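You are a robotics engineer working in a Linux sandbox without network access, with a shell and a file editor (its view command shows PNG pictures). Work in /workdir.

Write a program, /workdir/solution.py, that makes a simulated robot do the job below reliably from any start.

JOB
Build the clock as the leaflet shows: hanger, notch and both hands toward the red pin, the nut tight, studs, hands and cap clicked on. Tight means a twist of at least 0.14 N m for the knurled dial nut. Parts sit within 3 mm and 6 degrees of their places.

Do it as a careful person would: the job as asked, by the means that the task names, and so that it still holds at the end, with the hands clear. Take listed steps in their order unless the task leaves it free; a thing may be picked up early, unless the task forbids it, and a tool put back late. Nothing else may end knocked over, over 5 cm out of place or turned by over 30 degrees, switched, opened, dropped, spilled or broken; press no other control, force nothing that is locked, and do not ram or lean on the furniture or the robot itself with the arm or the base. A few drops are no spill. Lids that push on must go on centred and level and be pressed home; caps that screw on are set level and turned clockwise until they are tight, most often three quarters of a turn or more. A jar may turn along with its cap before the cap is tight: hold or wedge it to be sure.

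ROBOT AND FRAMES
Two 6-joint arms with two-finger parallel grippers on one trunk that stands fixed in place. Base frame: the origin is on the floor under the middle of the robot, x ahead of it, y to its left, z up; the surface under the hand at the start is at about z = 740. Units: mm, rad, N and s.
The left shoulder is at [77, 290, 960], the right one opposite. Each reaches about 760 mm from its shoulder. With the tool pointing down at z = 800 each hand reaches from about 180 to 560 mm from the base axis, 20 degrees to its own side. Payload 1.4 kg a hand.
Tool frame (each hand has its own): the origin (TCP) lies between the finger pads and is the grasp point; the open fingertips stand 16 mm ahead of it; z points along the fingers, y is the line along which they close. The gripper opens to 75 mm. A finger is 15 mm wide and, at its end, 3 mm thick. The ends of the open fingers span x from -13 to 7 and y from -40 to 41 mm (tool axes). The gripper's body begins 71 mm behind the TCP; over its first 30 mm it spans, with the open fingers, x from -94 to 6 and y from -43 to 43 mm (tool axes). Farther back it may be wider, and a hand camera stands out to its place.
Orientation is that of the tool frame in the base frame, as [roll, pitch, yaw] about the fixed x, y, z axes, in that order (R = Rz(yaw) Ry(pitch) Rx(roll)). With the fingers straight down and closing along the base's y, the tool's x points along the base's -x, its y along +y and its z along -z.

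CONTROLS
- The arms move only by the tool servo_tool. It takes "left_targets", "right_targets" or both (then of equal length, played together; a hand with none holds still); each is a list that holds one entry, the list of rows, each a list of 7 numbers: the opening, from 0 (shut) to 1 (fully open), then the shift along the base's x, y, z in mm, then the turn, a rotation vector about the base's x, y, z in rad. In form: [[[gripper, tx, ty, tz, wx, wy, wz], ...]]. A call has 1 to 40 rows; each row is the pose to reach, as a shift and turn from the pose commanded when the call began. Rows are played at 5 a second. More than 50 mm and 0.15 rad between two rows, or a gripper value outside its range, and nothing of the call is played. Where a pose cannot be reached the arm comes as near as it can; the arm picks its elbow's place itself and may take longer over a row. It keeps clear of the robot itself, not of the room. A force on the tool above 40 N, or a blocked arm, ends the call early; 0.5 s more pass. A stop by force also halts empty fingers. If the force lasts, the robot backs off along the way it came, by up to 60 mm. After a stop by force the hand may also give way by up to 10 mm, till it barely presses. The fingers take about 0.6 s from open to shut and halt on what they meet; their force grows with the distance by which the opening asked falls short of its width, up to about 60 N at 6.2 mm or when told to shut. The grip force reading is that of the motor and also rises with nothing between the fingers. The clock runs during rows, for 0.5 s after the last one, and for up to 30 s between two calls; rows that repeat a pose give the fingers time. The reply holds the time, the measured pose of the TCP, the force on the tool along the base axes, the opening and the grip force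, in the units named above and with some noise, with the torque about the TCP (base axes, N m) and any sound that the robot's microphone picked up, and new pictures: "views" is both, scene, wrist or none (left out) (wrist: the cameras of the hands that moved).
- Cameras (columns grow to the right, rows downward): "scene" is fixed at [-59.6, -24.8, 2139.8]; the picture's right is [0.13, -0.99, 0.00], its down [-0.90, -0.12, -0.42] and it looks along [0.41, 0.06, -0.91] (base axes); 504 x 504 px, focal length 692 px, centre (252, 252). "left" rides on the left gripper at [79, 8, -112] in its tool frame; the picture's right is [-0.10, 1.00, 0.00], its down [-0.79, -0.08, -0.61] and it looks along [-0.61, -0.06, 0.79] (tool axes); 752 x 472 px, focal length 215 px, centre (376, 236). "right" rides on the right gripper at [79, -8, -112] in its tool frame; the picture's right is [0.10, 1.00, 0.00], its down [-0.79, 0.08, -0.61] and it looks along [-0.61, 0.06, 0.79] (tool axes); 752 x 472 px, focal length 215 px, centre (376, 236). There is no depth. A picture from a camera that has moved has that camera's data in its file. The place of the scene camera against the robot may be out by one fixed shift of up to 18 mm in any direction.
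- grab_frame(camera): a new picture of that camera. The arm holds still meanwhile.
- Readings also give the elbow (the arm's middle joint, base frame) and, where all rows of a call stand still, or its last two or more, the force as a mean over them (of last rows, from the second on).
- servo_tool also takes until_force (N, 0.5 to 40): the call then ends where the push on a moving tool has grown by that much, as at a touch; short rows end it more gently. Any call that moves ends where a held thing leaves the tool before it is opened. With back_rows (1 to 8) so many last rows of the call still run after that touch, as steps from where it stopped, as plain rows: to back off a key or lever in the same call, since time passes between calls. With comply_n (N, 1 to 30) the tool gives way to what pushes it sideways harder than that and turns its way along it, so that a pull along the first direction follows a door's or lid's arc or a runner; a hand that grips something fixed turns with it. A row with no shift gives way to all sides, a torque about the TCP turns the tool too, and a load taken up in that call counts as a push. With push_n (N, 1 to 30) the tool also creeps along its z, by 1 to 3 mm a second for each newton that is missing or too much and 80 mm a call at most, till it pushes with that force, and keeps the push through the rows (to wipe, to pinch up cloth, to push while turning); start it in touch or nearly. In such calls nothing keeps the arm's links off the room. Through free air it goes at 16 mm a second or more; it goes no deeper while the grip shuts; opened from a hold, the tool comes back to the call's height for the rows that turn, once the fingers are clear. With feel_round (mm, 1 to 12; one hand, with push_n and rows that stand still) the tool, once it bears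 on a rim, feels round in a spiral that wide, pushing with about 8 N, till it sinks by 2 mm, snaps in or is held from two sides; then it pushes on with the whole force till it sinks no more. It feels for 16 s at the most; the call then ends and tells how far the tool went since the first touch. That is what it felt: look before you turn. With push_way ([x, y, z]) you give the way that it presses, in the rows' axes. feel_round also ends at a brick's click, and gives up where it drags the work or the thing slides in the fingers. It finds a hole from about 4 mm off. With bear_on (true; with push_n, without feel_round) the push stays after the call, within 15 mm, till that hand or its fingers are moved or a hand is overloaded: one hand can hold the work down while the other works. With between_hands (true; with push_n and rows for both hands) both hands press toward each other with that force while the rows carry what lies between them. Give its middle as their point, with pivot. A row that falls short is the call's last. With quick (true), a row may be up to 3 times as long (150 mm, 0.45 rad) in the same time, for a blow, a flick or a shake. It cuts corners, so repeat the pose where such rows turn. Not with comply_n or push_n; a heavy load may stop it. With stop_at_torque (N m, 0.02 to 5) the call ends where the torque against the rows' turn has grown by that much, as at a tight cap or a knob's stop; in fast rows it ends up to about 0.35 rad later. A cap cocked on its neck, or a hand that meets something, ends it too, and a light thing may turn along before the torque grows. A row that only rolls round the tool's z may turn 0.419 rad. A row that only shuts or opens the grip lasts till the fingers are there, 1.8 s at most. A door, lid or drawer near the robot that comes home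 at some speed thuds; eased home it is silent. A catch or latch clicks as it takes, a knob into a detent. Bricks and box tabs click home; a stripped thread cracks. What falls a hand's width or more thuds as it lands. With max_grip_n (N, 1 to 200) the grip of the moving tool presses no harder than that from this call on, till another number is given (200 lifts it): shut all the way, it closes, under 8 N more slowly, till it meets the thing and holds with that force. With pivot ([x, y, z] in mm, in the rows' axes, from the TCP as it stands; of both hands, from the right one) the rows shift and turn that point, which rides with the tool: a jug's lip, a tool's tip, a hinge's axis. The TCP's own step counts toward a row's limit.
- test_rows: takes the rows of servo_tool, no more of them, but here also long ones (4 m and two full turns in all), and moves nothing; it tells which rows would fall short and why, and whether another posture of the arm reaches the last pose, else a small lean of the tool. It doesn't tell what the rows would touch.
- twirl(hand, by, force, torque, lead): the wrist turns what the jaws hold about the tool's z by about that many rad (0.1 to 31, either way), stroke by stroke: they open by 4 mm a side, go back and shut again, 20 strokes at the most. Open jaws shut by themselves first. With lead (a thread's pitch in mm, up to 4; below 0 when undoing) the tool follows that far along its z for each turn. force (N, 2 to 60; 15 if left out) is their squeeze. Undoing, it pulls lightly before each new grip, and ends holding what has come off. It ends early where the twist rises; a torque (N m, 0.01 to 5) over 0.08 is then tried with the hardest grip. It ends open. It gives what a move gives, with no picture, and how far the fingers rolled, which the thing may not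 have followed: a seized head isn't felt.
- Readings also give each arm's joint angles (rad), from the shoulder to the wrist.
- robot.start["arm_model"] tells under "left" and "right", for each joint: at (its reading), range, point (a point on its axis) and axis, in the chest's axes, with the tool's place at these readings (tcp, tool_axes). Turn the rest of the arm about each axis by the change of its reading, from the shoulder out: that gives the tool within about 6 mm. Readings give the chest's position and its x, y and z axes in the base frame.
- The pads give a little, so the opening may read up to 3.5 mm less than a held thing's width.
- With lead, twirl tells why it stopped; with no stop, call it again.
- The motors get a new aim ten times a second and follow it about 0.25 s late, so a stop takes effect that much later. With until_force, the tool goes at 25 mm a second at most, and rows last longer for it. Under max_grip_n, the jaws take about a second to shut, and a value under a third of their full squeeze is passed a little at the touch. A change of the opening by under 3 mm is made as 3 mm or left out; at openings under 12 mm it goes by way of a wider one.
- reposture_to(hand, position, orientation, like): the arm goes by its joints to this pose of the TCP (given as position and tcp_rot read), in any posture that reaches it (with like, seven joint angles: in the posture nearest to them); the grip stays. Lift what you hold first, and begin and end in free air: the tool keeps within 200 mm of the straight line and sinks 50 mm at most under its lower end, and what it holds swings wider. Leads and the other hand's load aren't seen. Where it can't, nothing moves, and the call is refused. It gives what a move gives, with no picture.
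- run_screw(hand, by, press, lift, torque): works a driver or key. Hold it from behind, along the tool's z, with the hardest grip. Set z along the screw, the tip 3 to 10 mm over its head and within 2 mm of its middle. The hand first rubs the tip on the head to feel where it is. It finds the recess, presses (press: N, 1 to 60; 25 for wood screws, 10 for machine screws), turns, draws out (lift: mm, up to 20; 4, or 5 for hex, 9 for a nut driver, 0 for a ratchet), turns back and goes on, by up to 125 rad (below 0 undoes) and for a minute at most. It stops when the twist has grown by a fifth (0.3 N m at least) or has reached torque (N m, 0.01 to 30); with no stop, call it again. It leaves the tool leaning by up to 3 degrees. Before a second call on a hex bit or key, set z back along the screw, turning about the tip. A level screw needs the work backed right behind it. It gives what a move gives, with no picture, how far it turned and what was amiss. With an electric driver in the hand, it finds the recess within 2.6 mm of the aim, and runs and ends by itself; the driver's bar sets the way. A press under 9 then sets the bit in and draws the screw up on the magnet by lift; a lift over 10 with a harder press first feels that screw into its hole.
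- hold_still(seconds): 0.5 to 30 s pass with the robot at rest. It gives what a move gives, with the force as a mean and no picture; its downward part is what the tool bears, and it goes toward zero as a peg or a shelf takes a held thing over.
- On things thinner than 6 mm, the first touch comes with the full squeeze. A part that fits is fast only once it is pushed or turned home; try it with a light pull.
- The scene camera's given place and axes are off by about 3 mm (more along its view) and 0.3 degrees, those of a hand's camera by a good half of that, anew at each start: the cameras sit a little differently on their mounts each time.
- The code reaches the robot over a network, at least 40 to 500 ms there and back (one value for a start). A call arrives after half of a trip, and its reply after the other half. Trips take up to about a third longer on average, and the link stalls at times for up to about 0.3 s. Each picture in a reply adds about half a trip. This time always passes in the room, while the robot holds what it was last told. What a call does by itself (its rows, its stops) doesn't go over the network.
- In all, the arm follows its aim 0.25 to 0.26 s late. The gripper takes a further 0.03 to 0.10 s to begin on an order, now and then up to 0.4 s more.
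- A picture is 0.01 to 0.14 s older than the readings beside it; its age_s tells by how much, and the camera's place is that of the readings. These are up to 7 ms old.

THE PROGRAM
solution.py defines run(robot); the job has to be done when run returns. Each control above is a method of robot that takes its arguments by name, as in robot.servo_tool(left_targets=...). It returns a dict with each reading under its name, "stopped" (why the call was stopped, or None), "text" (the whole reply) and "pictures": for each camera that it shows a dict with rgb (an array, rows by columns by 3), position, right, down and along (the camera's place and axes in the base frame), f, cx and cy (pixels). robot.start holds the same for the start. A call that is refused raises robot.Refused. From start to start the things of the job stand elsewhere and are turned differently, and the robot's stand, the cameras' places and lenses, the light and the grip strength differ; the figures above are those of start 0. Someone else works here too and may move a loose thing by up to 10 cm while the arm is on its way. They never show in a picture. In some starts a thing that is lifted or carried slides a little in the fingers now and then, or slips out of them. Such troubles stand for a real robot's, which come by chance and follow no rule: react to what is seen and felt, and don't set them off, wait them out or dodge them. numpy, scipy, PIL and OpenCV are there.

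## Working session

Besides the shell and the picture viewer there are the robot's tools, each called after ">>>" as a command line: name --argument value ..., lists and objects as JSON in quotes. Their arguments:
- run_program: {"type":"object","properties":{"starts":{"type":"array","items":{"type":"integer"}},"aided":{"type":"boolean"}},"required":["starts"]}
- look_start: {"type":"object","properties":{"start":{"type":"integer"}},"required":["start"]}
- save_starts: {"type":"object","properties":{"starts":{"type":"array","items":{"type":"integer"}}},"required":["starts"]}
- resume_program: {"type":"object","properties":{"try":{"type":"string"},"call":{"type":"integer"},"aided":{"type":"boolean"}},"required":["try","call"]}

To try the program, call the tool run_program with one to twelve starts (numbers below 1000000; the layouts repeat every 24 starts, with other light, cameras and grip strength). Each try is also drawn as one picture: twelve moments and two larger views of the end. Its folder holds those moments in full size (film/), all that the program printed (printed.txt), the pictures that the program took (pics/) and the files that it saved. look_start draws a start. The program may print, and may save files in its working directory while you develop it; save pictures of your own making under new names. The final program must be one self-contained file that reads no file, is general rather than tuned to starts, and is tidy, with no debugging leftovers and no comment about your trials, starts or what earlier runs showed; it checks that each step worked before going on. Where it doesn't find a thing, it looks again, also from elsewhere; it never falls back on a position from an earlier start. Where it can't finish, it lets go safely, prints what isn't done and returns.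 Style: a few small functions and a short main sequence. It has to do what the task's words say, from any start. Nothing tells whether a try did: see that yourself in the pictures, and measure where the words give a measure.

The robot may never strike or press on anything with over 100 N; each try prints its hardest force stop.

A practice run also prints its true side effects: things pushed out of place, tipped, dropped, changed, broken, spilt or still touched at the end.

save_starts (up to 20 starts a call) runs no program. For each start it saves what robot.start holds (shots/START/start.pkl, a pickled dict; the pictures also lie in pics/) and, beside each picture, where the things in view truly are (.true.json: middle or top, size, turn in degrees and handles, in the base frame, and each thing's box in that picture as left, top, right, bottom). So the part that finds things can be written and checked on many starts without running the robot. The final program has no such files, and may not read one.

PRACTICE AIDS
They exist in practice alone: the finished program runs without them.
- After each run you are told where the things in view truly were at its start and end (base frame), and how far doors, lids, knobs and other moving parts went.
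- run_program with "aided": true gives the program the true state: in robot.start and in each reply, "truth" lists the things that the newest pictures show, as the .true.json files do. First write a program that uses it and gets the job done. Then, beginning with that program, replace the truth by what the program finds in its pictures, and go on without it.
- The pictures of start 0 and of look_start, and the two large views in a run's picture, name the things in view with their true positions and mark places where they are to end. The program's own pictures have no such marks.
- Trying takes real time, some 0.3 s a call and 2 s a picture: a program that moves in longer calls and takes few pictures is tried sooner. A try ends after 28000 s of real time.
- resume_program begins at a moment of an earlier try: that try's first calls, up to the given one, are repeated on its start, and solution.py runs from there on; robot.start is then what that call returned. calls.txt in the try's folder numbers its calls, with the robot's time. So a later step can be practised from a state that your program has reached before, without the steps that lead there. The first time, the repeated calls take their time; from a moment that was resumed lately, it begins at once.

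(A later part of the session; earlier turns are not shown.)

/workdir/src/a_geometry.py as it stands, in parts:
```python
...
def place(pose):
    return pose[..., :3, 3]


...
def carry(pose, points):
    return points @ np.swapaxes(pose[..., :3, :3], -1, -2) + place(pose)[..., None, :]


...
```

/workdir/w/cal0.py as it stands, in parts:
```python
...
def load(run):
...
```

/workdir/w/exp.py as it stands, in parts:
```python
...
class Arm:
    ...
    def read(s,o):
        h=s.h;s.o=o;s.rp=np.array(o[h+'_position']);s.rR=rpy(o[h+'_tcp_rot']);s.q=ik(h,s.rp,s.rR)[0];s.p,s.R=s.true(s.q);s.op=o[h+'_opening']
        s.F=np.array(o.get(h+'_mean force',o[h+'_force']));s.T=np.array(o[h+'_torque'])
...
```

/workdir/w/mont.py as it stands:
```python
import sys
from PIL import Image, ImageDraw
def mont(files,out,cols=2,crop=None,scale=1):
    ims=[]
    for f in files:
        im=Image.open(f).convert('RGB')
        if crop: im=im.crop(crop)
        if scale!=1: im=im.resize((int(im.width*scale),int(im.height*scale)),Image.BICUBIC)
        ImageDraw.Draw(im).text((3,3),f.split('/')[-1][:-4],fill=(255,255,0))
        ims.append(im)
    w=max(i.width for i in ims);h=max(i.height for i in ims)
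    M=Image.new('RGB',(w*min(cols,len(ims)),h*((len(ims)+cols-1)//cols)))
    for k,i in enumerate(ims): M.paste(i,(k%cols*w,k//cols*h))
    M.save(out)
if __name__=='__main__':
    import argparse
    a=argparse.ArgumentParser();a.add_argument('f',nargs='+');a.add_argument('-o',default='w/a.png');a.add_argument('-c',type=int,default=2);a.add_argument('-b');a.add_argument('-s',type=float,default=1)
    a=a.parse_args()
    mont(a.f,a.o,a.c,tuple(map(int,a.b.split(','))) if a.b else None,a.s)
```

View /workdir/w/a.png

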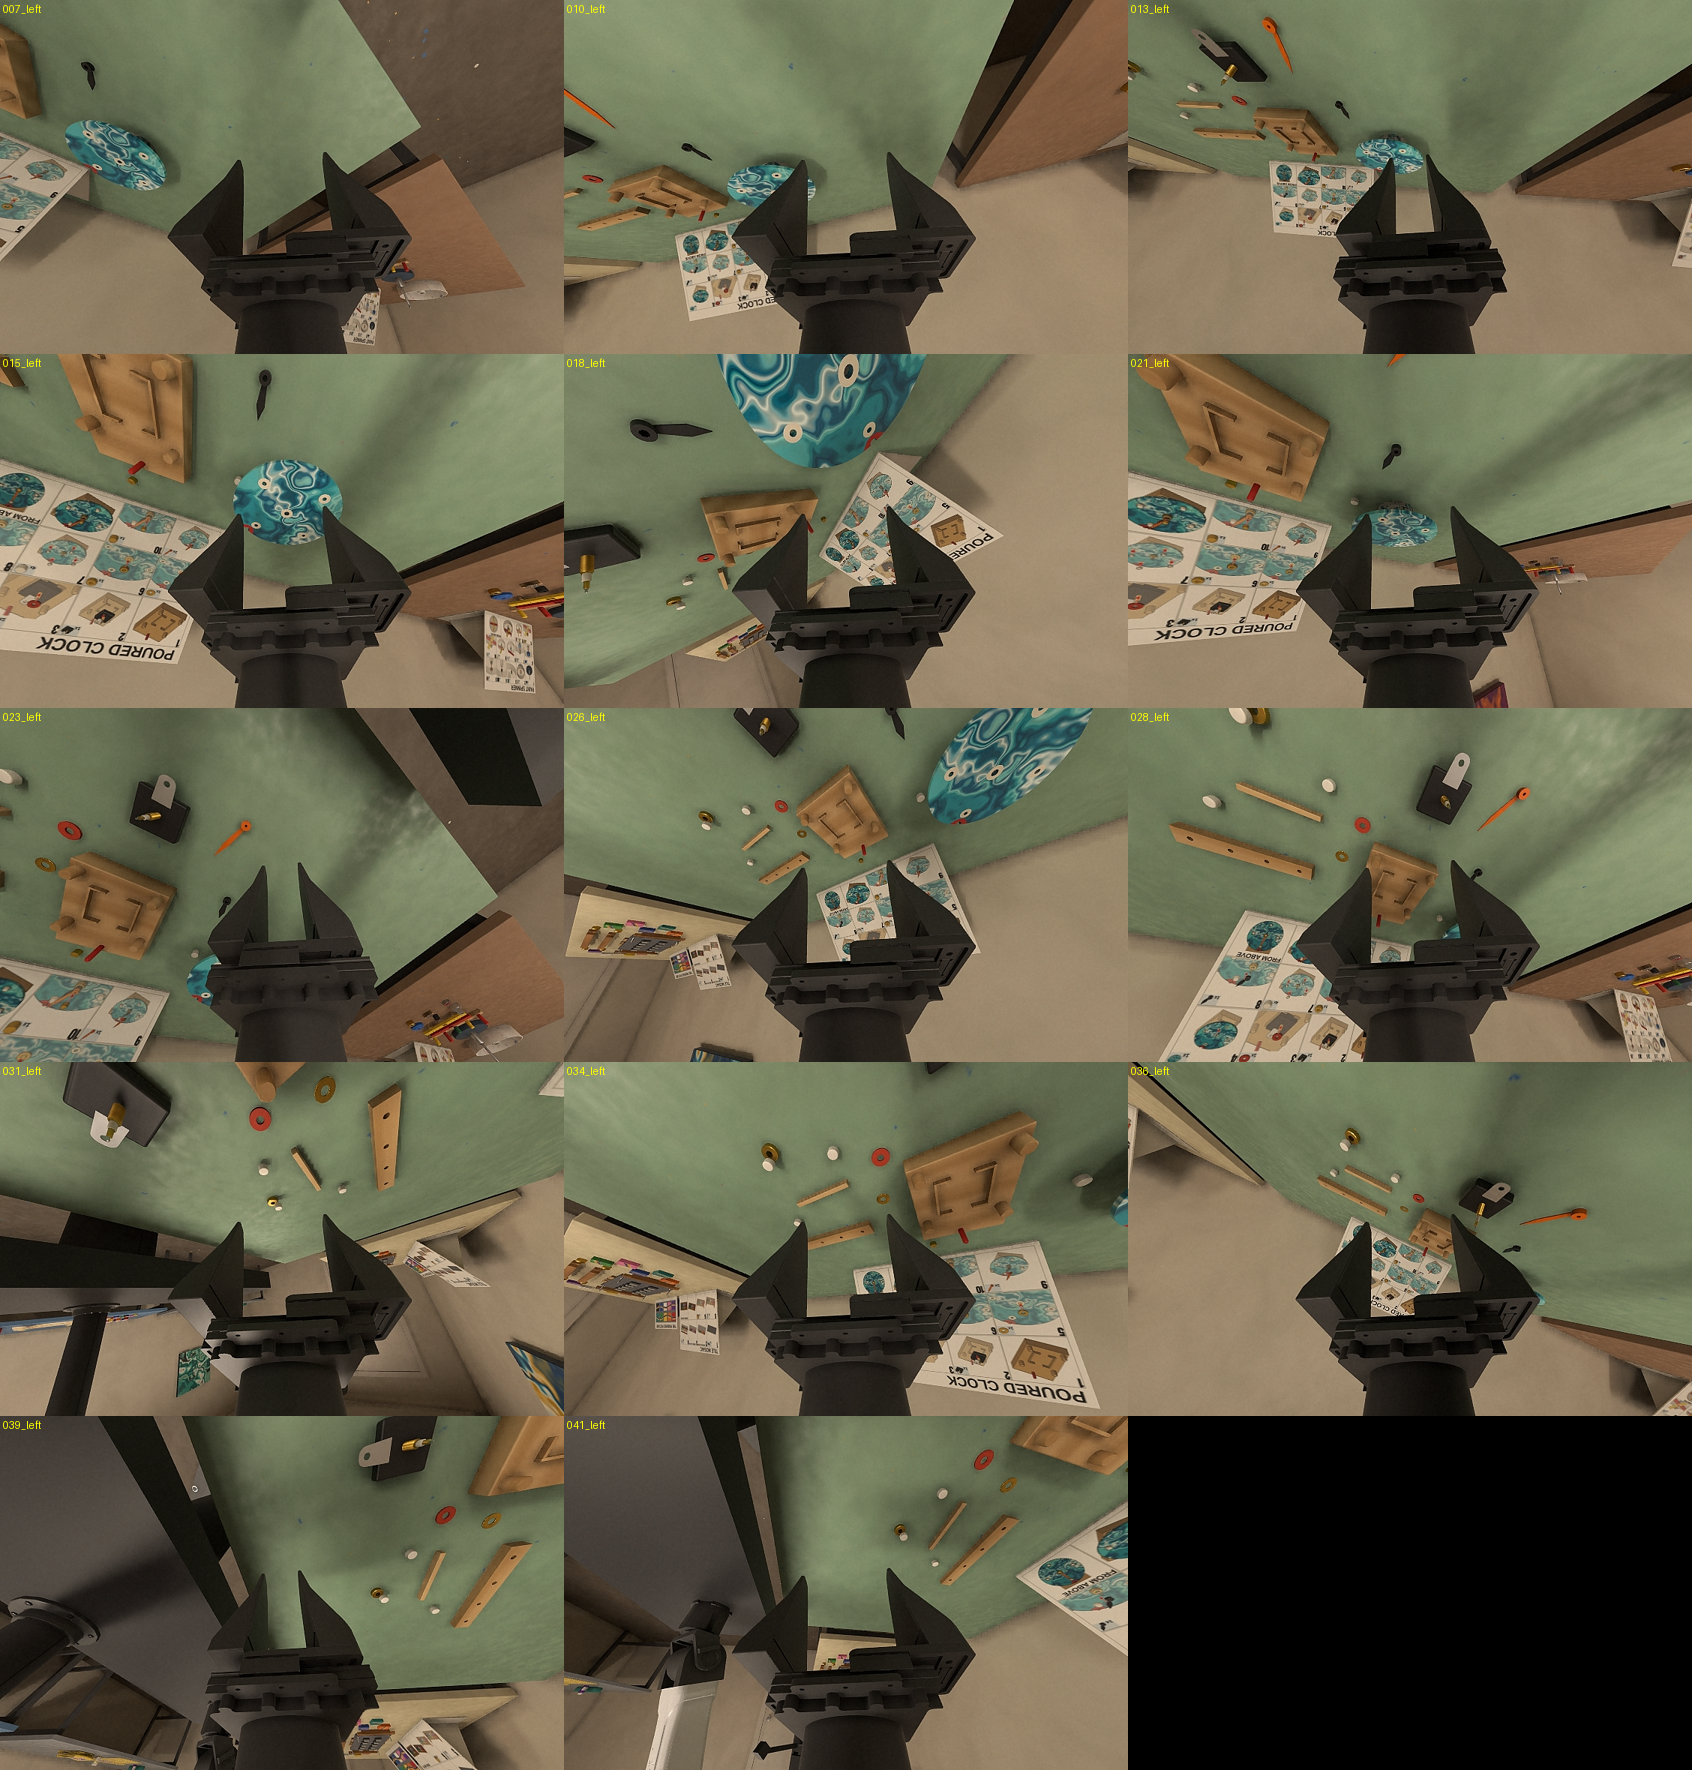

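>>> run_program --starts '[2,3,7,8,11,12,18,21,22,23]' --aided true

```text
start 2: the program ran to its end; ended at 116 s after 62 calls; force stops 0; side effects: none; picture: runs/043_start2/film.png
truly, at the start (base frame, mm): clock movement middle [382.0, 207.0, 769.0], turned -147.0 degrees; poured dial middle [575.0, 235.0, 795.0], turned -125.0 degrees; rubber washer middle [405.0, -72.0, 741.0], turned -155.0 degrees; brass washer middle [354.0, -180.0, 741.0], turned -173.0 degrees; knurled dial nut middle [743.0, -293.0, 744.0], turned -12.0 degrees; hour stud middle [492.0, -200.0, 747.0], turned -72.0 degrees; hour stud middle [392.0, -348.0, 747.0], turned -153.0 degrees; hour stud middle [739.0, -244.0, 747.0], turned -104.0 degrees; hour stud middle [687.0, -255.0, 747.0], turned -155.0 degrees; short hour hand middle [494.0, 274.0, 744.0], turned 88.0 degrees; long minute hand middle [645.0, 122.0, 744.0], turned 137.0 degrees; centre cap middle [537.0, -195.0, 745.0], turned 151.0 degrees
truly, at the end (base frame, mm): clock movement middle [382.0, 207.0, 769.0], turned -147.0 degrees; poured dial middle [575.0, 235.0, 795.0], turned -125.0 degrees; rubber washer middle [405.0, -72.0, 741.0], turned -155.0 degrees; brass washer middle [354.0, -180.0, 741.0], turned -173.0 degrees; knurled dial nut middle [743.0, -293.0, 744.0], turned -12.0 degrees; hour stud middle [492.0, -200.0, 747.0], turned -72.0 degrees; hour stud middle [392.0, -348.0, 747.0], turned -153.0 degrees; hour stud middle [739.0, -244.0, 747.0], turned -104.0 degrees; hour stud middle [687.0, -255.0, 747.0], turned -155.0 degrees; short hour hand middle [494.0, 274.0, 744.0], turned 88.0 degrees; long minute hand middle [645.0, 122.0, 744.0], turned 137.0 degrees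; centre cap middle [537.0, -195.0, 745.0], turned 151.0 degrees
True
True
real 81.1353280544281

start 3: the program ran to its end; ended at 128 s after 62 calls; force stops 0; side effects: none; picture: runs/043_start3/film.png
truly, at the start (base frame, mm): clock movement middle [405.0, 124.0, 769.0], turned -108.0 degrees; poured dial middle [625.0, 335.0, 795.0], turned -125.0 degrees; rubber washer middle [518.0, -27.0, 741.0], turned -171.0 degrees; brass washer middle [418.0, -109.0, 741.0], turned -153.0 degrees; knurled dial nut middle [382.0, 57.0, 744.0], turned 97.0 degrees; hour stud middle [399.0, -54.0, 747.0], turned 101.0 degrees; hour stud middle [478.0, 8.0, 747.0], turned 132.0 degrees; hour stud middle [631.0, -250.0, 747.0], turned 27.0 degrees; hour stud middle [643.0, -111.0, 747.0], turned -4.0 degrees; short hour hand middle [415.0, 502.0, 744.0], turned -2.0 degrees; long minute hand middle [465.0, 330.0, 744.0], turned -59.0 degrees; centre cap middle [370.0, -135.0, 745.0], turned -70.0 degrees
truly, at the end (base frame, mm): clock movement middle [405.0, 124.0, 769.0], turned -108.0 degrees; poured dial middle [625.0, 335.0, 795.0], turned -125.0 degrees; rubber washer middle [518.0, -27.0, 741.0], turned -171.0 degrees; brass washer middle [418.0, -109.0, 741.0], turned -153.0 degrees; knurled dial nut middle [382.0, 57.0, 744.0], turned 97.0 degrees; hour stud middle [399.0, -54.0, 747.0], turned 101.0 degrees; hour stud middle [478.0, 8.0, 747.0], turned 132.0 degrees; hour stud middle [631.0, -250.0, 747.0], turned 27.0 degrees; hour stud middle [643.0, -111.0, 747.0], turned -4.0 degrees; short hour hand middle [415.0, 502.0, 744.0], turned -2.0 degrees; long minute hand middle [465.0, 330.0, 744.0], turned -59.0 degrees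; centre cap middle [370.0, -135.0, 745.0], turned -70.0 degrees
True
True
real 87.44396924972534

start 7: the program ran to its end; ended at 113 s after 62 calls; force stops 0; side effects: none; picture: runs/043_start7/film.png
truly, at the start (base frame, mm): clock movement middle [406.0, 136.0, 769.0], turned -59.0 degrees; poured dial middle [625.0, 385.0, 795.0], turned -125.0 degrees; rubber washer middle [485.0, 44.0, 741.0], turned 152.0 degrees; brass washer middle [435.0, 33.0, 741.0], turned -174.0 degrees; knurled dial nut middle [457.0, -185.0, 744.0], turned 122.0 degrees; hour stud middle [535.0, 329.0, 747.0], turned 70.0 degrees; hour stud middle [531.0, 54.0, 747.0], turned 118.0 degrees; hour stud middle [599.0, -244.0, 747.0], turned 29.0 degrees; hour stud middle [638.0, -205.0, 747.0], turned 172.0 degrees; short hour hand middle [444.0, 472.0, 744.0], turned 148.0 degrees; long minute hand middle [385.0, 319.0, 744.0], turned -170.0 degrees; centre cap middle [720.0, 158.0, 745.0], turned -119.0 degrees
truly, at the end (base frame, mm): clock movement middle [406.0, 136.0, 769.0], turned -59.0 degrees; poured dial middle [625.0, 385.0, 795.0], turned -125.0 degrees; rubber washer middle [485.0, 44.0, 741.0], turned 152.0 degrees; brass washer middle [435.0, 33.0, 741.0], turned -174.0 degrees; knurled dial nut middle [457.0, -185.0, 744.0], turned 122.0 degrees; hour stud middle [535.0, 329.0, 747.0], turned 70.0 degrees; hour stud middle [531.0, 54.0, 747.0], turned 118.0 degrees; hour stud middle [599.0, -244.0, 747.0], turned 29.0 degrees; hour stud middle [638.0, -205.0, 747.0], turned 172.0 degrees; short hour hand middle [444.0, 472.0, 744.0], turned 148.0 degrees; long minute hand middle [385.0, 319.0, 744.0], turned -170.0 degrees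; centre cap middle [720.0, 158.0, 745.0], turned -119.0 degrees
True
True
real 79.39034914970398

start 8: the program ran to its end; ended at 128 s after 62 calls; force stops 0; side effects: none; picture: runs/043_start8/film.png
truly, at the start (base frame, mm): clock movement middle [307.0, 294.0, 769.0], turned 119.0 degrees; poured dial middle [575.0, 335.0, 795.0], turned -125.0 degrees; rubber washer middle [478.0, -13.0, 741.0], turned 147.0 degrees; brass washer middle [358.0, -102.0, 741.0], turned -174.0 degrees; knurled dial nut middle [720.0, -173.0, 744.0], turned 84.0 degrees; hour stud middle [606.0, 230.0, 747.0], turned -103.0 degrees; hour stud middle [690.0, 143.0, 747.0], turned 59.0 degrees; hour stud middle [581.0, -10.0, 747.0], turned -54.0 degrees; hour stud middle [428.0, -254.0, 747.0], turned 146.0 degrees; short hour hand middle [446.0, 272.0, 744.0], turned 169.0 degrees; long minute hand middle [376.0, 522.0, 744.0], turned -29.0 degrees; centre cap middle [358.0, 131.0, 745.0], turned -179.0 degrees
truly, at the end (base frame, mm): rubber washer middle [478.0, -13.0, 741.0], turned 147.0 degrees; brass washer middle [358.0, -102.0, 741.0], turned -174.0 degrees; knurled dial nut middle [720.0, -173.0, 744.0], turned 84.0 degrees; hour stud middle [690.0, 143.0, 747.0], turned 59.0 degrees; hour stud middle [581.0, -10.0, 747.0], turned -54.0 degrees; hour stud middle [428.0, -254.0, 747.0], turned 146.0 degrees
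True
True
real 85.36575937271118

start 11: the program ran to its end; ended at 132 s after 62 calls; force stops 0; side effects: none; picture: runs/043_start11/film.png
truly, at the start (base frame, mm): clock movement middle [409.0, 219.0, 769.0], turned 177.0 degrees; poured dial middle [625.0, 235.0, 795.0], turned -125.0 degrees; rubber washer middle [522.0, -140.0, 741.0], turned -173.0 degrees; brass washer middle [410.0, -115.0, 741.0], turned -169.0 degrees; knurled dial nut middle [392.0, -218.0, 744.0], turned 98.0 degrees; hour stud middle [767.0, -245.0, 747.0], turned 55.0 degrees; hour stud middle [402.0, -60.0, 747.0], turned 4.0 degrees; hour stud middle [679.0, -231.0, 747.0], turned 175.0 degrees; hour stud middle [450.0, -113.0, 747.0], turned -137.0 degrees; short hour hand middle [445.0, 122.0, 744.0], turned 94.0 degrees; long minute hand middle [350.0, 28.0, 744.0], turned 147.0 degrees; centre cap middle [444.0, -218.0, 745.0], turned -72.0 degrees
truly, at the end (base frame, mm): clock movement middle [409.0, 219.0, 769.0], turned 177.0 degrees; poured dial middle [625.0, 235.0, 795.0], turned -125.0 degrees; rubber washer middle [522.0, -140.0, 741.0], turned -173.0 degrees; brass washer middle [410.0, -115.0, 741.0], turned -169.0 degrees; knurled dial nut middle [392.0, -218.0, 744.0], turned 98.0 degrees; hour stud middle [767.0, -245.0, 747.0], turned 55.0 degrees; hour stud middle [402.0, -60.0, 747.0], turned 4.0 degrees; hour stud middle [679.0, -231.0, 747.0], turned 175.0 degrees; hour stud middle [450.0, -113.0, 747.0], turned -137.0 degrees; short hour hand middle [445.0, 122.0, 744.0], turned 94.0 degrees; long minute hand middle [350.0, 28.0, 744.0], turned 147.0 degrees; centre cap middle [444.0, -218.0, 745.0], turned -72.0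 degrees
True
True
real 88.45756506919861

start 12: the program ran to its end; ended at 127 s after 62 calls; force stops 0; side effects: none; picture: runs/043_start12/film.png
truly, at the start (base frame, mm): clock movement middle [249.0, 102.0, 769.0], turned -137.0 degrees; poured dial middle [575.0, 285.0, 795.0], turned -125.0 degrees; rubber washer middle [484.0, -56.0, 741.0], turned 170.0 degrees; brass washer middle [450.0, -209.0, 741.0], turned 163.0 degrees; knurled dial nut middle [521.0, -116.0, 744.0], turned -163.0 degrees; hour stud middle [535.0, -59.0, 746.0], turned 58.0 degrees; hour stud middle [611.0, -173.0, 747.0], turned -159.0 degrees; hour stud middle [431.0, -38.0, 747.0], turned 44.0 degrees; hour stud middle [362.0, -230.0, 747.0], turned 136.0 degrees; short hour hand middle [364.0, -35.0, 744.0], turned -52.0 degrees; long minute hand middle [492.0, 181.0, 744.0], turned -61.0 degrees; centre cap middle [551.0, -51.0, 745.0], turned 175.0 degrees
truly, at the end (base frame, mm): clock movement middle [249.0, 102.0, 769.0], turned -137.0 degrees; poured dial middle [575.0, 285.0, 795.0], turned -125.0 degrees; rubber washer middle [484.0, -56.0, 741.0], turned 170.0 degrees; brass washer middle [450.0, -209.0, 741.0], turned 163.0 degrees; knurled dial nut middle [521.0, -116.0, 744.0], turned -163.0 degrees; hour stud middle [535.0, -59.0, 746.0], turned 58.0 degrees; hour stud middle [611.0, -173.0, 747.0], turned -159.0 degrees; hour stud middle [431.0, -38.0, 747.0], turned 44.0 degrees; hour stud middle [362.0, -230.0, 747.0], turned 136.0 degrees; short hour hand middle [364.0, -35.0, 744.0], turned -52.0 degrees; long minute hand middle [492.0, 181.0, 744.0], turned -61.0 degrees; centre cap middle [551.0, -51.0, 745.0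], turned 175.0 degrees
True
True
real 85.98319745063782

start 18: the program ran to its end; ended at 118 s after 62 calls; force stops 0; side effects: none; picture: runs/043_start18/film.png
truly, at the start (base frame, mm): clock movement middle [346.0, 300.0, 769.0], turned -166.0 degrees; poured dial middle [575.0, 385.0, 795.0], turned -125.0 degrees; rubber washer middle [384.0, 28.0, 741.0], turned -157.0 degrees; brass washer middle [508.0, 44.0, 741.0], turned -161.0 degrees; knurled dial nut middle [364.0, -187.0, 744.0], turned -75.0 degrees; hour stud middle [408.0, 220.0, 747.0], turned 14.0 degrees; hour stud middle [572.0, -245.0, 747.0], turned -135.0 degrees; hour stud middle [590.0, 10.0, 747.0], turned 118.0 degrees; hour stud middle [378.0, -89.0, 747.0], turned 52.0 degrees; short hour hand middle [628.0, 307.0, 744.0], turned 61.0 degrees; long minute hand middle [502.0, 495.0, 744.0], turned 62.0 degrees; centre cap middle [435.0, 126.0, 745.0], turned -179.0 degrees
truly, at the end (base frame, mm): clock movement middle [346.0, 300.0, 769.0], turned -166.0 degrees; poured dial middle [575.0, 385.0, 795.0], turned -125.0 degrees; rubber washer middle [384.0, 28.0, 741.0], turned -157.0 degrees; brass washer middle [508.0, 44.0, 741.0], turned -161.0 degrees; knurled dial nut middle [364.0, -187.0, 744.0], turned -75.0 degrees; hour stud middle [408.0, 220.0, 747.0], turned 14.0 degrees; hour stud middle [572.0, -245.0, 747.0], turned -135.0 degrees; hour stud middle [590.0, 10.0, 747.0], turned 118.0 degrees; hour stud middle [378.0, -89.0, 747.0], turned 52.0 degrees; short hour hand middle [628.0, 307.0, 744.0], turned 61.0 degrees; long minute hand middle [502.0, 495.0, 744.0], turned 62.0 degrees; centre cap middle [435.0, 126.0, 745.0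], turned -179.0 degrees
True
True
real 78.04058837890625

start 21: the program ran to its end; ended at 113 s after 62 calls; force stops 0; side effects: none; picture: runs/043_start21/film.png
truly, at the start (base frame, mm): clock movement middle [379.0, 105.0, 769.0], turned 4.0 degrees; poured dial middle [575.0, 185.0, 795.0], turned -125.0 degrees; rubber washer middle [513.0, -240.0, 741.0], turned 175.0 degrees; brass washer middle [398.0, -190.0, 741.0], turned -176.0 degrees; knurled dial nut middle [456.0, -379.0, 744.0], turned 86.0 degrees; hour stud middle [339.0, -247.0, 747.0], turned -154.0 degrees; hour stud middle [558.0, -183.0, 747.0], turned 2.0 degrees; hour stud middle [520.0, -163.0, 747.0], turned 4.0 degrees; hour stud middle [682.0, -386.0, 747.0], turned 121.0 degrees; short hour hand middle [539.0, 305.0, 744.0], turned -97.0 degrees; long minute hand middle [481.0, 100.0, 744.0], turned -103.0 degrees
truly, at the end (base frame, mm): clock movement middle [379.0, 105.0, 769.0], turned 4.0 degrees; poured dial middle [575.0, 185.0, 795.0], turned -125.0 degrees; rubber washer middle [513.0, -240.0, 741.0], turned 175.0 degrees; brass washer middle [398.0, -190.0, 741.0], turned -176.0 degrees; knurled dial nut middle [456.0, -379.0, 744.0], turned 86.0 degrees; hour stud middle [339.0, -247.0, 747.0], turned -154.0 degrees; hour stud middle [558.0, -183.0, 747.0], turned 2.0 degrees; hour stud middle [520.0, -163.0, 747.0], turned 4.0 degrees; hour stud middle [682.0, -386.0, 747.0], turned 121.0 degrees; short hour hand middle [539.0, 305.0, 744.0], turned -97.0 degrees; long minute hand middle [481.0, 100.0, 744.0], turned -103.0 degrees; centre cap middle [659.0, -31.0, 745.0], turned 54.0 degrees
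True
True
real 83.9776201248169

start 22: the program ran to its end; ended at 118 s after 62 calls; force stops 0; side effects: none; picture: runs/043_start22/film.png
truly, at the start (base frame, mm): clock movement middle [303.0, 119.0, 769.0], turned 70.0 degrees; poured dial middle [575.0, 85.0, 795.0], turned -125.0 degrees; rubber washer middle [455.0, -250.0, 741.0], turned -146.0 degrees; brass washer middle [471.0, -363.0, 741.0], turned 177.0 degrees; knurled dial nut middle [389.0, -119.0, 744.0], turned 21.0 degrees; hour stud middle [438.0, -36.0, 747.0], turned 149.0 degrees; hour stud middle [649.0, -286.0, 747.0], turned -114.0 degrees; hour stud middle [283.0, -362.0, 747.0], turned -93.0 degrees; hour stud middle [643.0, -248.0, 747.0], turned 76.0 degrees; short hour hand middle [567.0, 170.0, 744.0], turned -94.0 degrees; long minute hand middle [424.0, 65.0, 744.0], turned -68.0 degrees; centre cap middle [344.0, -545.0, 745.0], turned -58.0 degrees
truly, at the end (base frame, mm): clock movement middle [303.0, 119.0, 769.0], turned 70.0 degrees; poured dial middle [575.0, 85.0, 795.0], turned -125.0 degrees; rubber washer middle [455.0, -250.0, 741.0], turned -146.0 degrees; brass washer middle [471.0, -363.0, 741.0], turned 177.0 degrees; knurled dial nut middle [389.0, -119.0, 744.0], turned 21.0 degrees; hour stud middle [438.0, -36.0, 747.0], turned 149.0 degrees; hour stud middle [649.0, -286.0, 747.0], turned -114.0 degrees; hour stud middle [283.0, -362.0, 747.0], turned -93.0 degrees; hour stud middle [643.0, -248.0, 747.0], turned 76.0 degrees; long minute hand middle [424.0, 65.0, 744.0], turned -68.0 degrees; centre cap middle [344.0, -545.0, 745.0], turned -58.0 degrees
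True
True
real 75.33763694763184

start 23: the program ran to its end; ended at 140 s after 62 calls; force stops 0; side effects: none; picture: runs/043_start23/film.png
truly, at the start (base frame, mm): clock movement middle [418.0, 145.0, 769.0], turned -5.0 degrees; poured dial middle [575.0, 385.0, 795.0], turned -125.0 degrees; rubber washer middle [468.0, 44.0, 741.0], turned 164.0 degrees; brass washer middle [373.0, 58.0, 741.0], turned -156.0 degrees; knurled dial nut middle [319.0, 206.0, 744.0], turned 64.0 degrees; hour stud middle [680.0, 125.0, 747.0], turned -116.0 degrees; hour stud middle [575.0, 77.0, 747.0], turned 145.0 degrees; hour stud middle [531.0, -36.0, 747.0], turned -117.0 degrees; hour stud middle [569.0, 38.0, 747.0], turned 60.0 degrees; short hour hand middle [279.0, 472.0, 744.0], turned -16.0 degrees; long minute hand middle [501.0, 286.0, 744.0], turned -165.0 degrees; centre cap middle [390.0, 3.0, 745.0], turned -59.0 degrees
truly, at the end (base frame, mm): clock movement middle [418.0, 145.0, 769.0], turned -5.0 degrees; poured dial middle [575.0, 385.0, 795.0], turned -125.0 degrees; rubber washer middle [468.0, 44.0, 741.0], turned 164.0 degrees; brass washer middle [373.0, 58.0, 741.0], turned -156.0 degrees; knurled dial nut middle [319.0, 206.0, 744.0], turned 64.0 degrees; hour stud middle [680.0, 125.0, 747.0], turned -116.0 degrees; hour stud middle [575.0, 77.0, 747.0], turned 145.0 degrees; hour stud middle [531.0, -36.0, 747.0], turned -117.0 degrees; hour stud middle [569.0, 38.0, 747.0], turned 60.0 degrees; short hour hand middle [279.0, 472.0, 744.0], turned -16.0 degrees; long minute hand middle [501.0, 286.0, 744.0], turned -165.0 degrees; centre cap middle [390.0, 3.0, 745.0], turned -59.0 degrees
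True
True
real 96.06640577316284
```

```bash
cd /workdir
cat > w/base.py <<'E'
import os;os.environ['OPENBLAS_NUM_THREADS']='1';os.environ['OMP_NUM_THREADS']='1'
import sys,pickle,json,glob,time
for f in sorted(glob.glob('/workdir/src/*.py')):exec(compile(open(f).read(),f,'exec'))
np.set_printoptions(precision=2,suppress=True,linewidth=200)
SURVEYS={int(p.split('start')[1].split('/')[0]):p for p in sorted(glob.glob('/workdir/runs/04[23]_*/survey.pkl'))}
def raw(s):
    st,L=pickle.load(open(SURVEYS[s],'rb'))
    for l in L:l['rgb']=cv2.imdecode(l['pic']['rgb'],1)
    T={(t['name'],tuple(t['centre'])):t for o in [st]+L for t in o['truth']}
    return st,L,list(T.values())
E
cat > w/v0.py <<'E'
exec(open('/workdir/w/base.py').read())
for s in SURVEYS:
    st,L,T=raw(s)
    for h in('left','right'):
        M=[]
        for l in L:
            if l['h']!=h:continue
            g=np.log(cv2.GaussianBlur(l['rgb'].astype('f4'),(0,0),.6)+4)
            c=np.dstack([g[...,0]-g[...,1],g[...,2]-g[...,1],g.mean(2)])
            v=c[::4,::4].reshape(-1,3);v=v[(v[:,0]<-.04)&(v[:,1]<-.1)&(v[:,0]>-.4)&(v[:,2]>3.9)]
            M.append(np.r_[np.median(v,0),np.median(c[400:460,350:420].reshape(-1,3),0),len(v)/22184])
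        M=np.array(M);print(s,h,M.mean(0),M.std(0))
E
python3 w/v0.py; python3 w/mont.py runs/042_start20/pics/018_left.png runs/042_start20/pics/034_left.png -c 1 -s 2 -b 0,0,752,280
```

```text
20 left [-0.08 -0.29  4.71  0.11 -0.19  3.41  0.39] [0.   0.   0.04 0.02 0.03 0.21 0.07]
20 right [-0.07 -0.29  4.67  0.12 -0.18  3.51  0.38] [0.01 0.   0.03 0.02 0.05 0.18 0.08]
11 left [-0.2  -0.18  4.85 -0.01 -0.05  3.71  0.38] [0.   0.01 0.05 0.02 0.03 0.17 0.07]
11 right [-0.25 -0.17  4.88 -0.08 -0.05  3.75  0.4 ] [0.01 0.01 0.06 0.02 0.03 0.14 0.07]
12 left [-0.12 -0.25  4.81  0.06 -0.14  3.63  0.36] [0.01 0.01 0.05 0.02 0.03 0.22 0.07]
12 right [-0.12 -0.24  4.76  0.06 -0.12  3.6   0.38] [0.01 0.01 0.05 0.02 0.04 0.16 0.07]
18 left [-0.11 -0.24  4.64  0.09 -0.11  3.54  0.38] [0.   0.01 0.07 0.02 0.03 0.18 0.07]
18 right [-0.15 -0.22  4.78  0.03 -0.09  3.67  0.36] [0.01 0.01 0.04 0.01 0.03 0.16 0.07]
2 left [-0.18 -0.2   4.87 -0.   -0.08  3.7   0.36] [0.   0.01 0.05 0.02 0.03 0.19 0.07]
2 right [-0.11 -0.25  4.77  0.08 -0.12  3.66  0.37] [0.01 0.01 0.07 0.02 0.04 0.14 0.07]
21 left [-0.16 -0.23  4.88  0.02 -0.11  3.7   0.38] [0.01 0.01 0.03 0.02 0.03 0.16 0.06]
21 right [-0.14 -0.25  4.79  0.04 -0.13  3.68  0.38] [0.   0.01 0.06 0.02 0.04 0.15 0.06]
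22 left [-0.1  -0.31  4.86  0.1  -0.21  3.66  0.36] [0.01 0.01 0.05 0.02 0.04 0.16 0.07]
22 right [-0.11 -0.3   4.7   0.07 -0.19  3.59  0.4 ] [0.   0.01 0.08 0.02 0.04 0.18 0.06]
23 left [-0.19 -0.21  4.68 -0.01 -0.1   3.48  0.37] [0.   0.   0.06 0.02 0.03 0.21 0.07]
23 right [-0.19 -0.2   4.66 -0.01 -0.07  3.48  0.36] [0.01 0.01 0.06 0.02 0.04 0.18 0.07]
3 left [-0.16 -0.22  4.7   0.03 -0.1   3.5   0.39] [0.   0.01 0.07 0.02 0.03 0.2  0.07]
3 right [-0.08 -0.26  4.75  0.11 -0.13  3.72  0.38] [0.   0.01 0.04 0.02 0.04 0.17 0.08]
7 left [-0.16 -0.21  4.86  0.02 -0.1   3.65  0.4 ] [0.   0.01 0.06 0.02 0.03 0.24 0.07]
7 right [-0.15 -0.21  4.88  0.03 -0.09  3.72  0.39] [0.01 0.01 0.04 0.02 0.03 0.15 0.08]
8 left [-0.08 -0.27  4.96  0.1  -0.16  3.84  0.37] [0.   0.01 0.05 0.02 0.03 0.18 0.07]
8 right [-0.12 -0.26  4.91  0.06 -0.15  3.79  0.39] [0.01 0.01 0.07 0.02 0.04 0.18 0.07]
```

View /workdir/w/a.png

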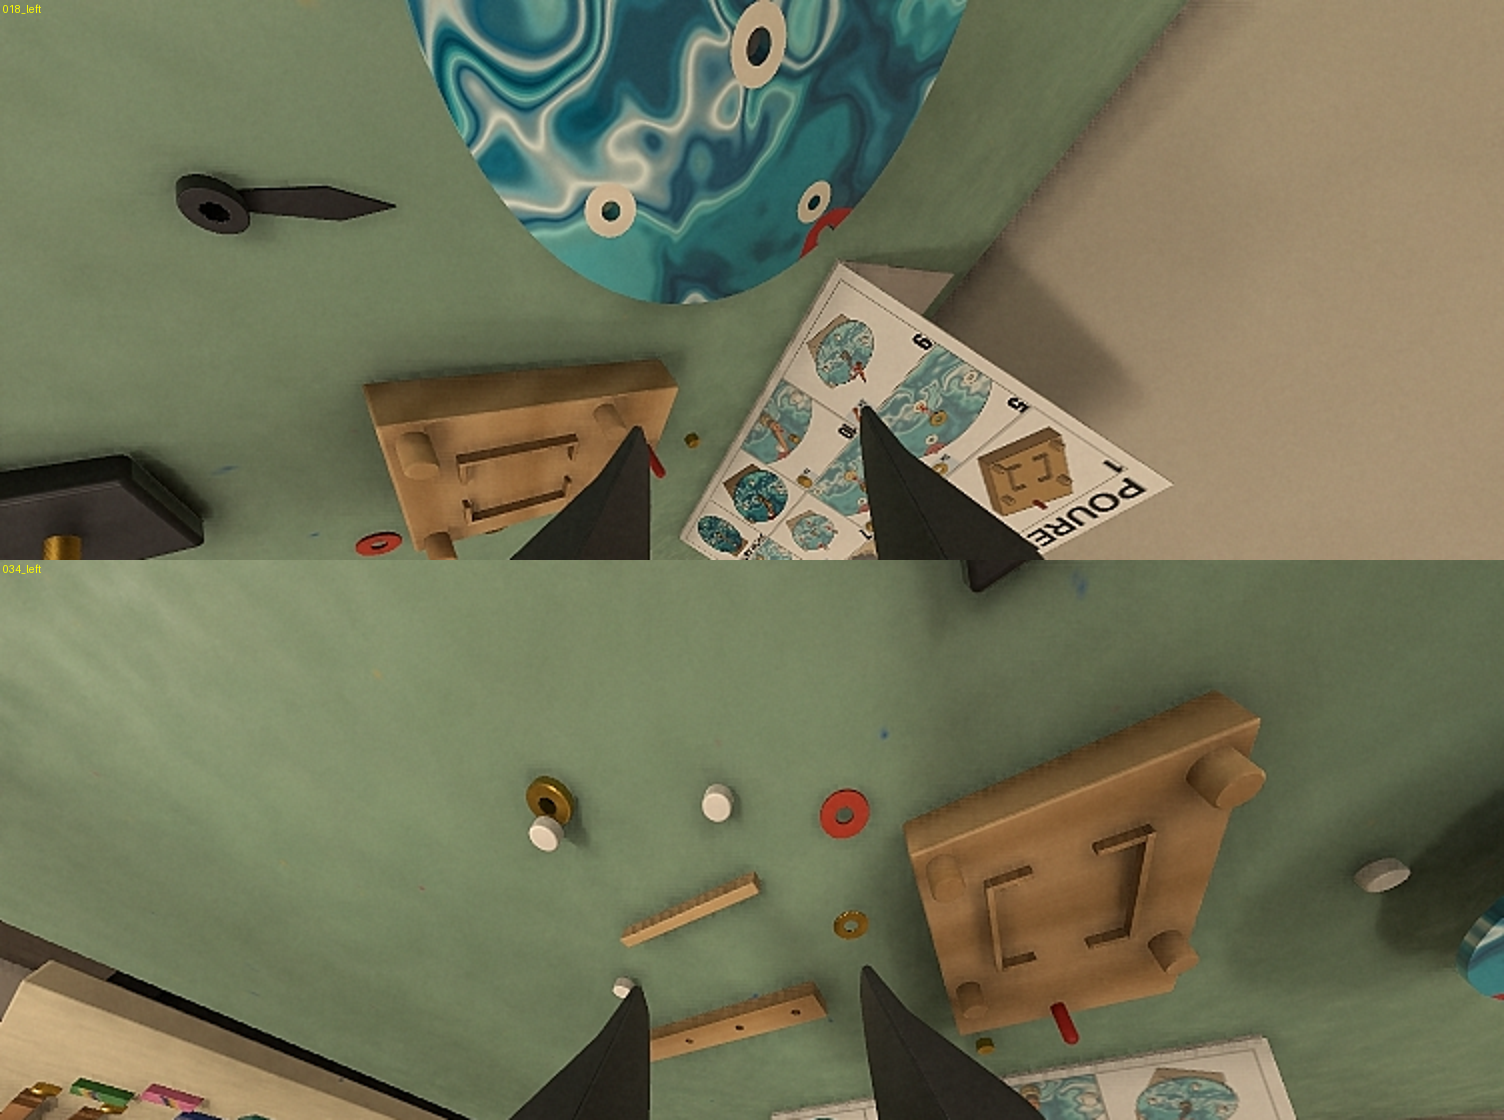

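```bash
cd /workdir && cat > w/v1.py <<'E'
exec(open('/workdir/w/base.py').read())
from scipy.cluster.hierarchy import fcluster, linkage
from scipy.spatial.distance import pdist
def tones(rgb):
    light=np.log(cv2.GaussianBlur(rgb.astype('f4'),(0,0),.6)+4)
    return np.dstack([light[...,0]-light[...,1],light[...,2]-light[...,1],light.mean(2)])
F,C=215.2,np.array([375.5,235.5])
def project(cam,P):
    c=carry(inv(cam),P);return c[...,:2]/np.maximum(c[...,2:],1)*F+C
def cast(cam,uv,z):
    d=np.c_[(uv-C)/F,np.ones(len(uv))]@cam[:3,:3].T
    return place(cam)+d*((z-cam[2,3])/np.minimum(d[:,2],-1e-3))[:,None]
class V:pass
def blobs(c):
    out=[]
    m=((np.hypot(np.maximum(c[...,0],0),c[...,1])>.13)|(c[...,0]<-.2)|(c[...,2]<-1.1)).astype('u1')
    n,l,st,ce=cv2.connectedComponentsWithStats(m)
    for k in range(1,n):
        x,y,w,h,a=st[k]
        if a<25 or a>2500 or x<3 or y<3 or x+w>748 or y+h>468: continue
        sl=np.s_[y-3:y+h+3,x-3:x+w+3];b=(l[sl]==k)
        col=np.median(c[sl][b],0)
        kind=0 if col[1]>.08 and col[2]>-.2 and col[0]>.1 else 1 if col[1]<-.3 and col[0]<.62 else 2 if col[0]>.6 and col[1]>-.3 else None
        if kind is None: continue
        s=c[sl][...,:2]@(col[:2]/(col[:2]@col[:2]))
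        up=cv2.resize(s*cv2.dilate(b.astype('u1'),np.ones((3,3))),None,fx=4,fy=4,interpolation=cv2.INTER_CUBIC)>.45
        pts=np.argwhere(up)[:,::-1].astype('f4');H=cv2.convexHull(pts);M=cv2.moments(H)
        if M['m00']<10: continue
        out.append((kind,*(np.array([M['m10'],M['m01']])/M['m00']/4-.375+[x-3,y-3]),M['m00']/16))
    return np.array(out).reshape(-1,4)
def load(s):
    st,L,T=raw(s)
    class Rb:start=st
    A={h:Arm(Rb,h) for h in('left','right')};W=[]
    for h,a in A.items():
        c=np.concatenate([tones(l['rgb'])[::4,::4].reshape(-1,3) for l in L if l['h']==h])
        a.green=np.median(c[(c[:,0]<-.04)&(c[:,1]<-.1)&(c[:,0]>-.4)&(c[:,2]>3.9)],0)
    for l in L:
        v=V();v.arm=A[l['h']];v.q=l['q']-l['slack'];v.gap=l['op'];v.rgb=l['rgb'];v.tone=tones(v.rgb)-v.arm.green;v.blobs=blobs(v.tone);W.append(v)
    return list(A.values()),W,T
def cams(A,W,E):
    return np.concatenate([a.true_pose(np.array([v.q for v in W if v.arm is a]),e)@a.eye(e) for a,e in zip(A,E)])
HZ=np.array([749.5,744,741.5]);SZ=np.array([.5,2,.3])
def calibrate(A,W):
    B=np.concatenate([np.c_[np.full(len(v.blobs),i),v.blobs] for i,v in enumerate(W)]);vi=B[:,0].astype(int);kind=B[:,1].astype(int);uv=B[:,2:4]
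    for rad,noise in((70,6),(35,3),(18,1.5),(10,.6),(10,.4)):
        K=cams(A,W,[a.errors for a in A])
        P=np.array([cast(K[i],p[None],HZ[k])[0] for i,p,k in zip(vi,uv,kind)])
        d=norm(P-place(K)[vi],axis=1);ok=np.nonzero((d<420)&((place(K)[vi,2]-P[:,2])/d>.35)&(P[:,0]>180)&(P[:,0]<800)&(abs(P[:,1])<620))[0]
        D=pdist(np.c_[P[ok,:2],kind[ok]*1e3])+1e3*(pdist(vi[ok,None])==0)
        lab=fcluster(linkage(D,'average'),rad,'distance');keep=np.bincount(lab)[lab]>=3;ok=ok[keep];lab=np.unique(lab[keep],return_inverse=True)[1]
        n=lab.max()+1;P0=np.array([np.median(P[ok][lab==j],0) for j in range(n)]);kk=np.array([kind[ok][lab==j][0] for j in range(n)])
        def raw_(x):
            K=cams(A,W,USUAL+SPREAD*x[:48].reshape(2,24));Q=P0+x[48:].reshape(-1,3)
            return project(K[vi[ok]],Q[lab][:,None])[:,0]-uv[ok]
        def res(x):
            r=np.r_[raw_(x).ravel()/noise,x[50::3]/SZ[kk]]
            return np.r_[np.sign(r)*np.sqrt(4*np.log1p(r*r/4)),x[:48]]
        x=np.r_[((np.array([a.errors for a in A])-USUAL)/SPREAD).ravel(),np.zeros(3*n)]
        o=least_squares(res,x,max_nfev=12);x=o.x
        for a,e in zip(A,USUAL+SPREAD*x[:48].reshape(2,24)):a.errors=e
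        e=norm(raw_(x),axis=1)
    print('n',n,len(ok),'med %.2f p90 %.2f'%(np.median(e),np.percentile(e,90)),'prior',(x[:48]**2).sum().round())
    return P0+x[48:].reshape(-1,3),kk,np.bincount(lab)
if __name__=='__main__':
  for s in SURVEYS:
    A,W,T=load(s);t=time.time();P,k,n=calibrate(A,W)
    Tc=np.array([t['centre'] for t in T]);j=norm(P[:,None,:2]-Tc[:,:2],axis=2).argmin(1);d=P[:,:2]-Tc[j,:2];good=norm(d-np.median(d,0),axis=1)<8
    M=np.zeros((len(P),2,3));M[:,0,0]=M[:,1,1]=1;M[:,0,2]=-P[:,1];M[:,1,2]=P[:,0]-500
    g=np.linalg.lstsq(M[good].reshape(-1,3),d[good].ravel(),rcond=None)[0];r=d-M@g
    print(s,'gauge',g[:2],np.degrees(g[2]).round(2),'t',round(time.time()-t,1),'rms',r[good].std().round(2),[(T[a]['name'][-6:],round(z,1),int(m)) if ok else ('??',p.round().tolist(),int(kk),int(m)) for a,z,m,ok,p,kk in zip(j,P[:,2].tolist(),n,good,P,k)])
    pickle.dump(([a.errors for a in A],g),open(f'/workdir/w/err{s}.pkl','wb'))
E
python3 w/v1.py
```

```text
n 6 69 med 0.30 p90 0.66 prior 17.0
20 gauge [-6.89  1.59] 0.22 t 3.9 rms 0.36 [('r stud', 749.5, 3), ('r stud', 749.9, 16), ('r stud', 749.4, 10), ('washer', 741.4, 18), ('al nut', 745.0, 7), ('washer', 740.0, 15)]
n 6 51 med 0.27 p90 0.54 prior 15.0
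11 gauge [-1.    3.43] 0.55 t 3.7 rms 0.31 [('washer', 740.6, 7), ('al nut', 744.5, 7), ('re cap', 745.0, 7), ('r stud', 749.6, 13), ('r stud', 749.6, 11), ('r stud', 749.3, 6)]
n 8 64 med 0.35 p90 0.76 prior 24.0
12 gauge [-9.95  0.18] -0.23 t 3.4 rms 0.67 [('r stud', 749.6, 9), ('r stud', 749.8, 6), ('r stud', 750.2, 16), ('r stud', 748.6, 4), ('washer', 740.7, 3), ('al nut', 744.4, 9), ('re cap', 745.5, 3), ('washer', 741.4, 14)]
n 8 74 med 0.25 p90 0.65 prior 18.0
18 gauge [-7.02 -0.05] -0.26 t 3.9 rms 0.53 [('r stud', 749.8, 10), ('r stud', 749.3, 5), ('r stud', 749.8, 11), ('r stud', 749.5, 6), ('washer', 741.4, 12), ('al nut', 744.6, 6), ('re cap', 745.1, 10), ('washer', 740.1, 14)]
n 5 38 med 0.34 p90 0.69 prior 15.0
2 gauge [-1.61  1.9 ] 0.07 t 3.1 rms 0.53 [('r stud', 749.4, 10), ('r stud', 749.7, 6), ('r stud', 749.4, 4), ('washer', 741.6, 13), ('washer', 740.9, 5)]
n 5 34 med 0.25 p90 0.44 prior 14.0
21 gauge [-12.37  -0.06] 0.28 t 2.9 rms 0.4 [('r stud', 749.8, 5), ('r stud', 749.5, 9), ('washer', 741.4, 8), ('al nut', 743.5, 6), ('washer', 740.6, 6)]
n 6 47 med 0.38 p90 1.11 prior 22.0
22 gauge [-9.41  2.2 ] 0.01 t 3.8 rms 0.4 [('washer', 741.3, 8), ('r stud', 749.7, 3), ('r stud', 749.8, 15), ('r stud', 749.5, 6), ('r stud', 749.6, 5), ('al nut', 744.3, 10)]
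n 7 67 med 0.25 p90 0.51 prior 16.0
23 gauge [ 2.3  -2.98] 0.02 t 3.4 rms 0.34 [('r stud', 749.3, 8), ('r stud', 749.3, 12), ('r stud', 749.9, 3), ('washer', 741.5, 14), ('re cap', 745.2, 15), ('washer', 741.1, 10), ('al nut', 745.5, 5)]
n 7 71 med 0.29 p90 0.60 prior 14.0
3 gauge [-5.33  4.46] 0.07 t 3.6 rms 0.38 [('r stud', 749.6, 4), ('r stud', 750.0, 13), ('r stud', 749.8, 18), ('washer', 741.2, 6), ('al nut', 744.7, 11), ('re cap', 744.8, 9), ('washer', 740.9, 10)]
n 8 77 med 0.37 p90 0.63 prior 17.0
7 gauge [-10.33  -1.03] 0.19 t 3.7 rms 0.4 [('r stud', 749.4, 6), ('r stud', 749.6, 8), ('r stud', 749.6, 4), ('r stud', 749.5, 14), ('washer', 741.5, 16), ('re cap', 742.9, 3), ('al nut', 745.3, 9), ('washer', 741.2, 17)]
n 8 68 med 0.28 p90 0.59 prior 14.0
8 gauge [-7.39 -4.71] -0.5 t 4.5 rms 0.93 [('r stud', 749.9, 6), ('r stud', 744.8, 14), ('r stud', 749.6, 4), ('r stud', 749.6, 6), ('washer', 741.4, 17), ('al nut', 743.0, 4), ('re cap', 745.6, 9), ('washer', 741.4, 8)]
```

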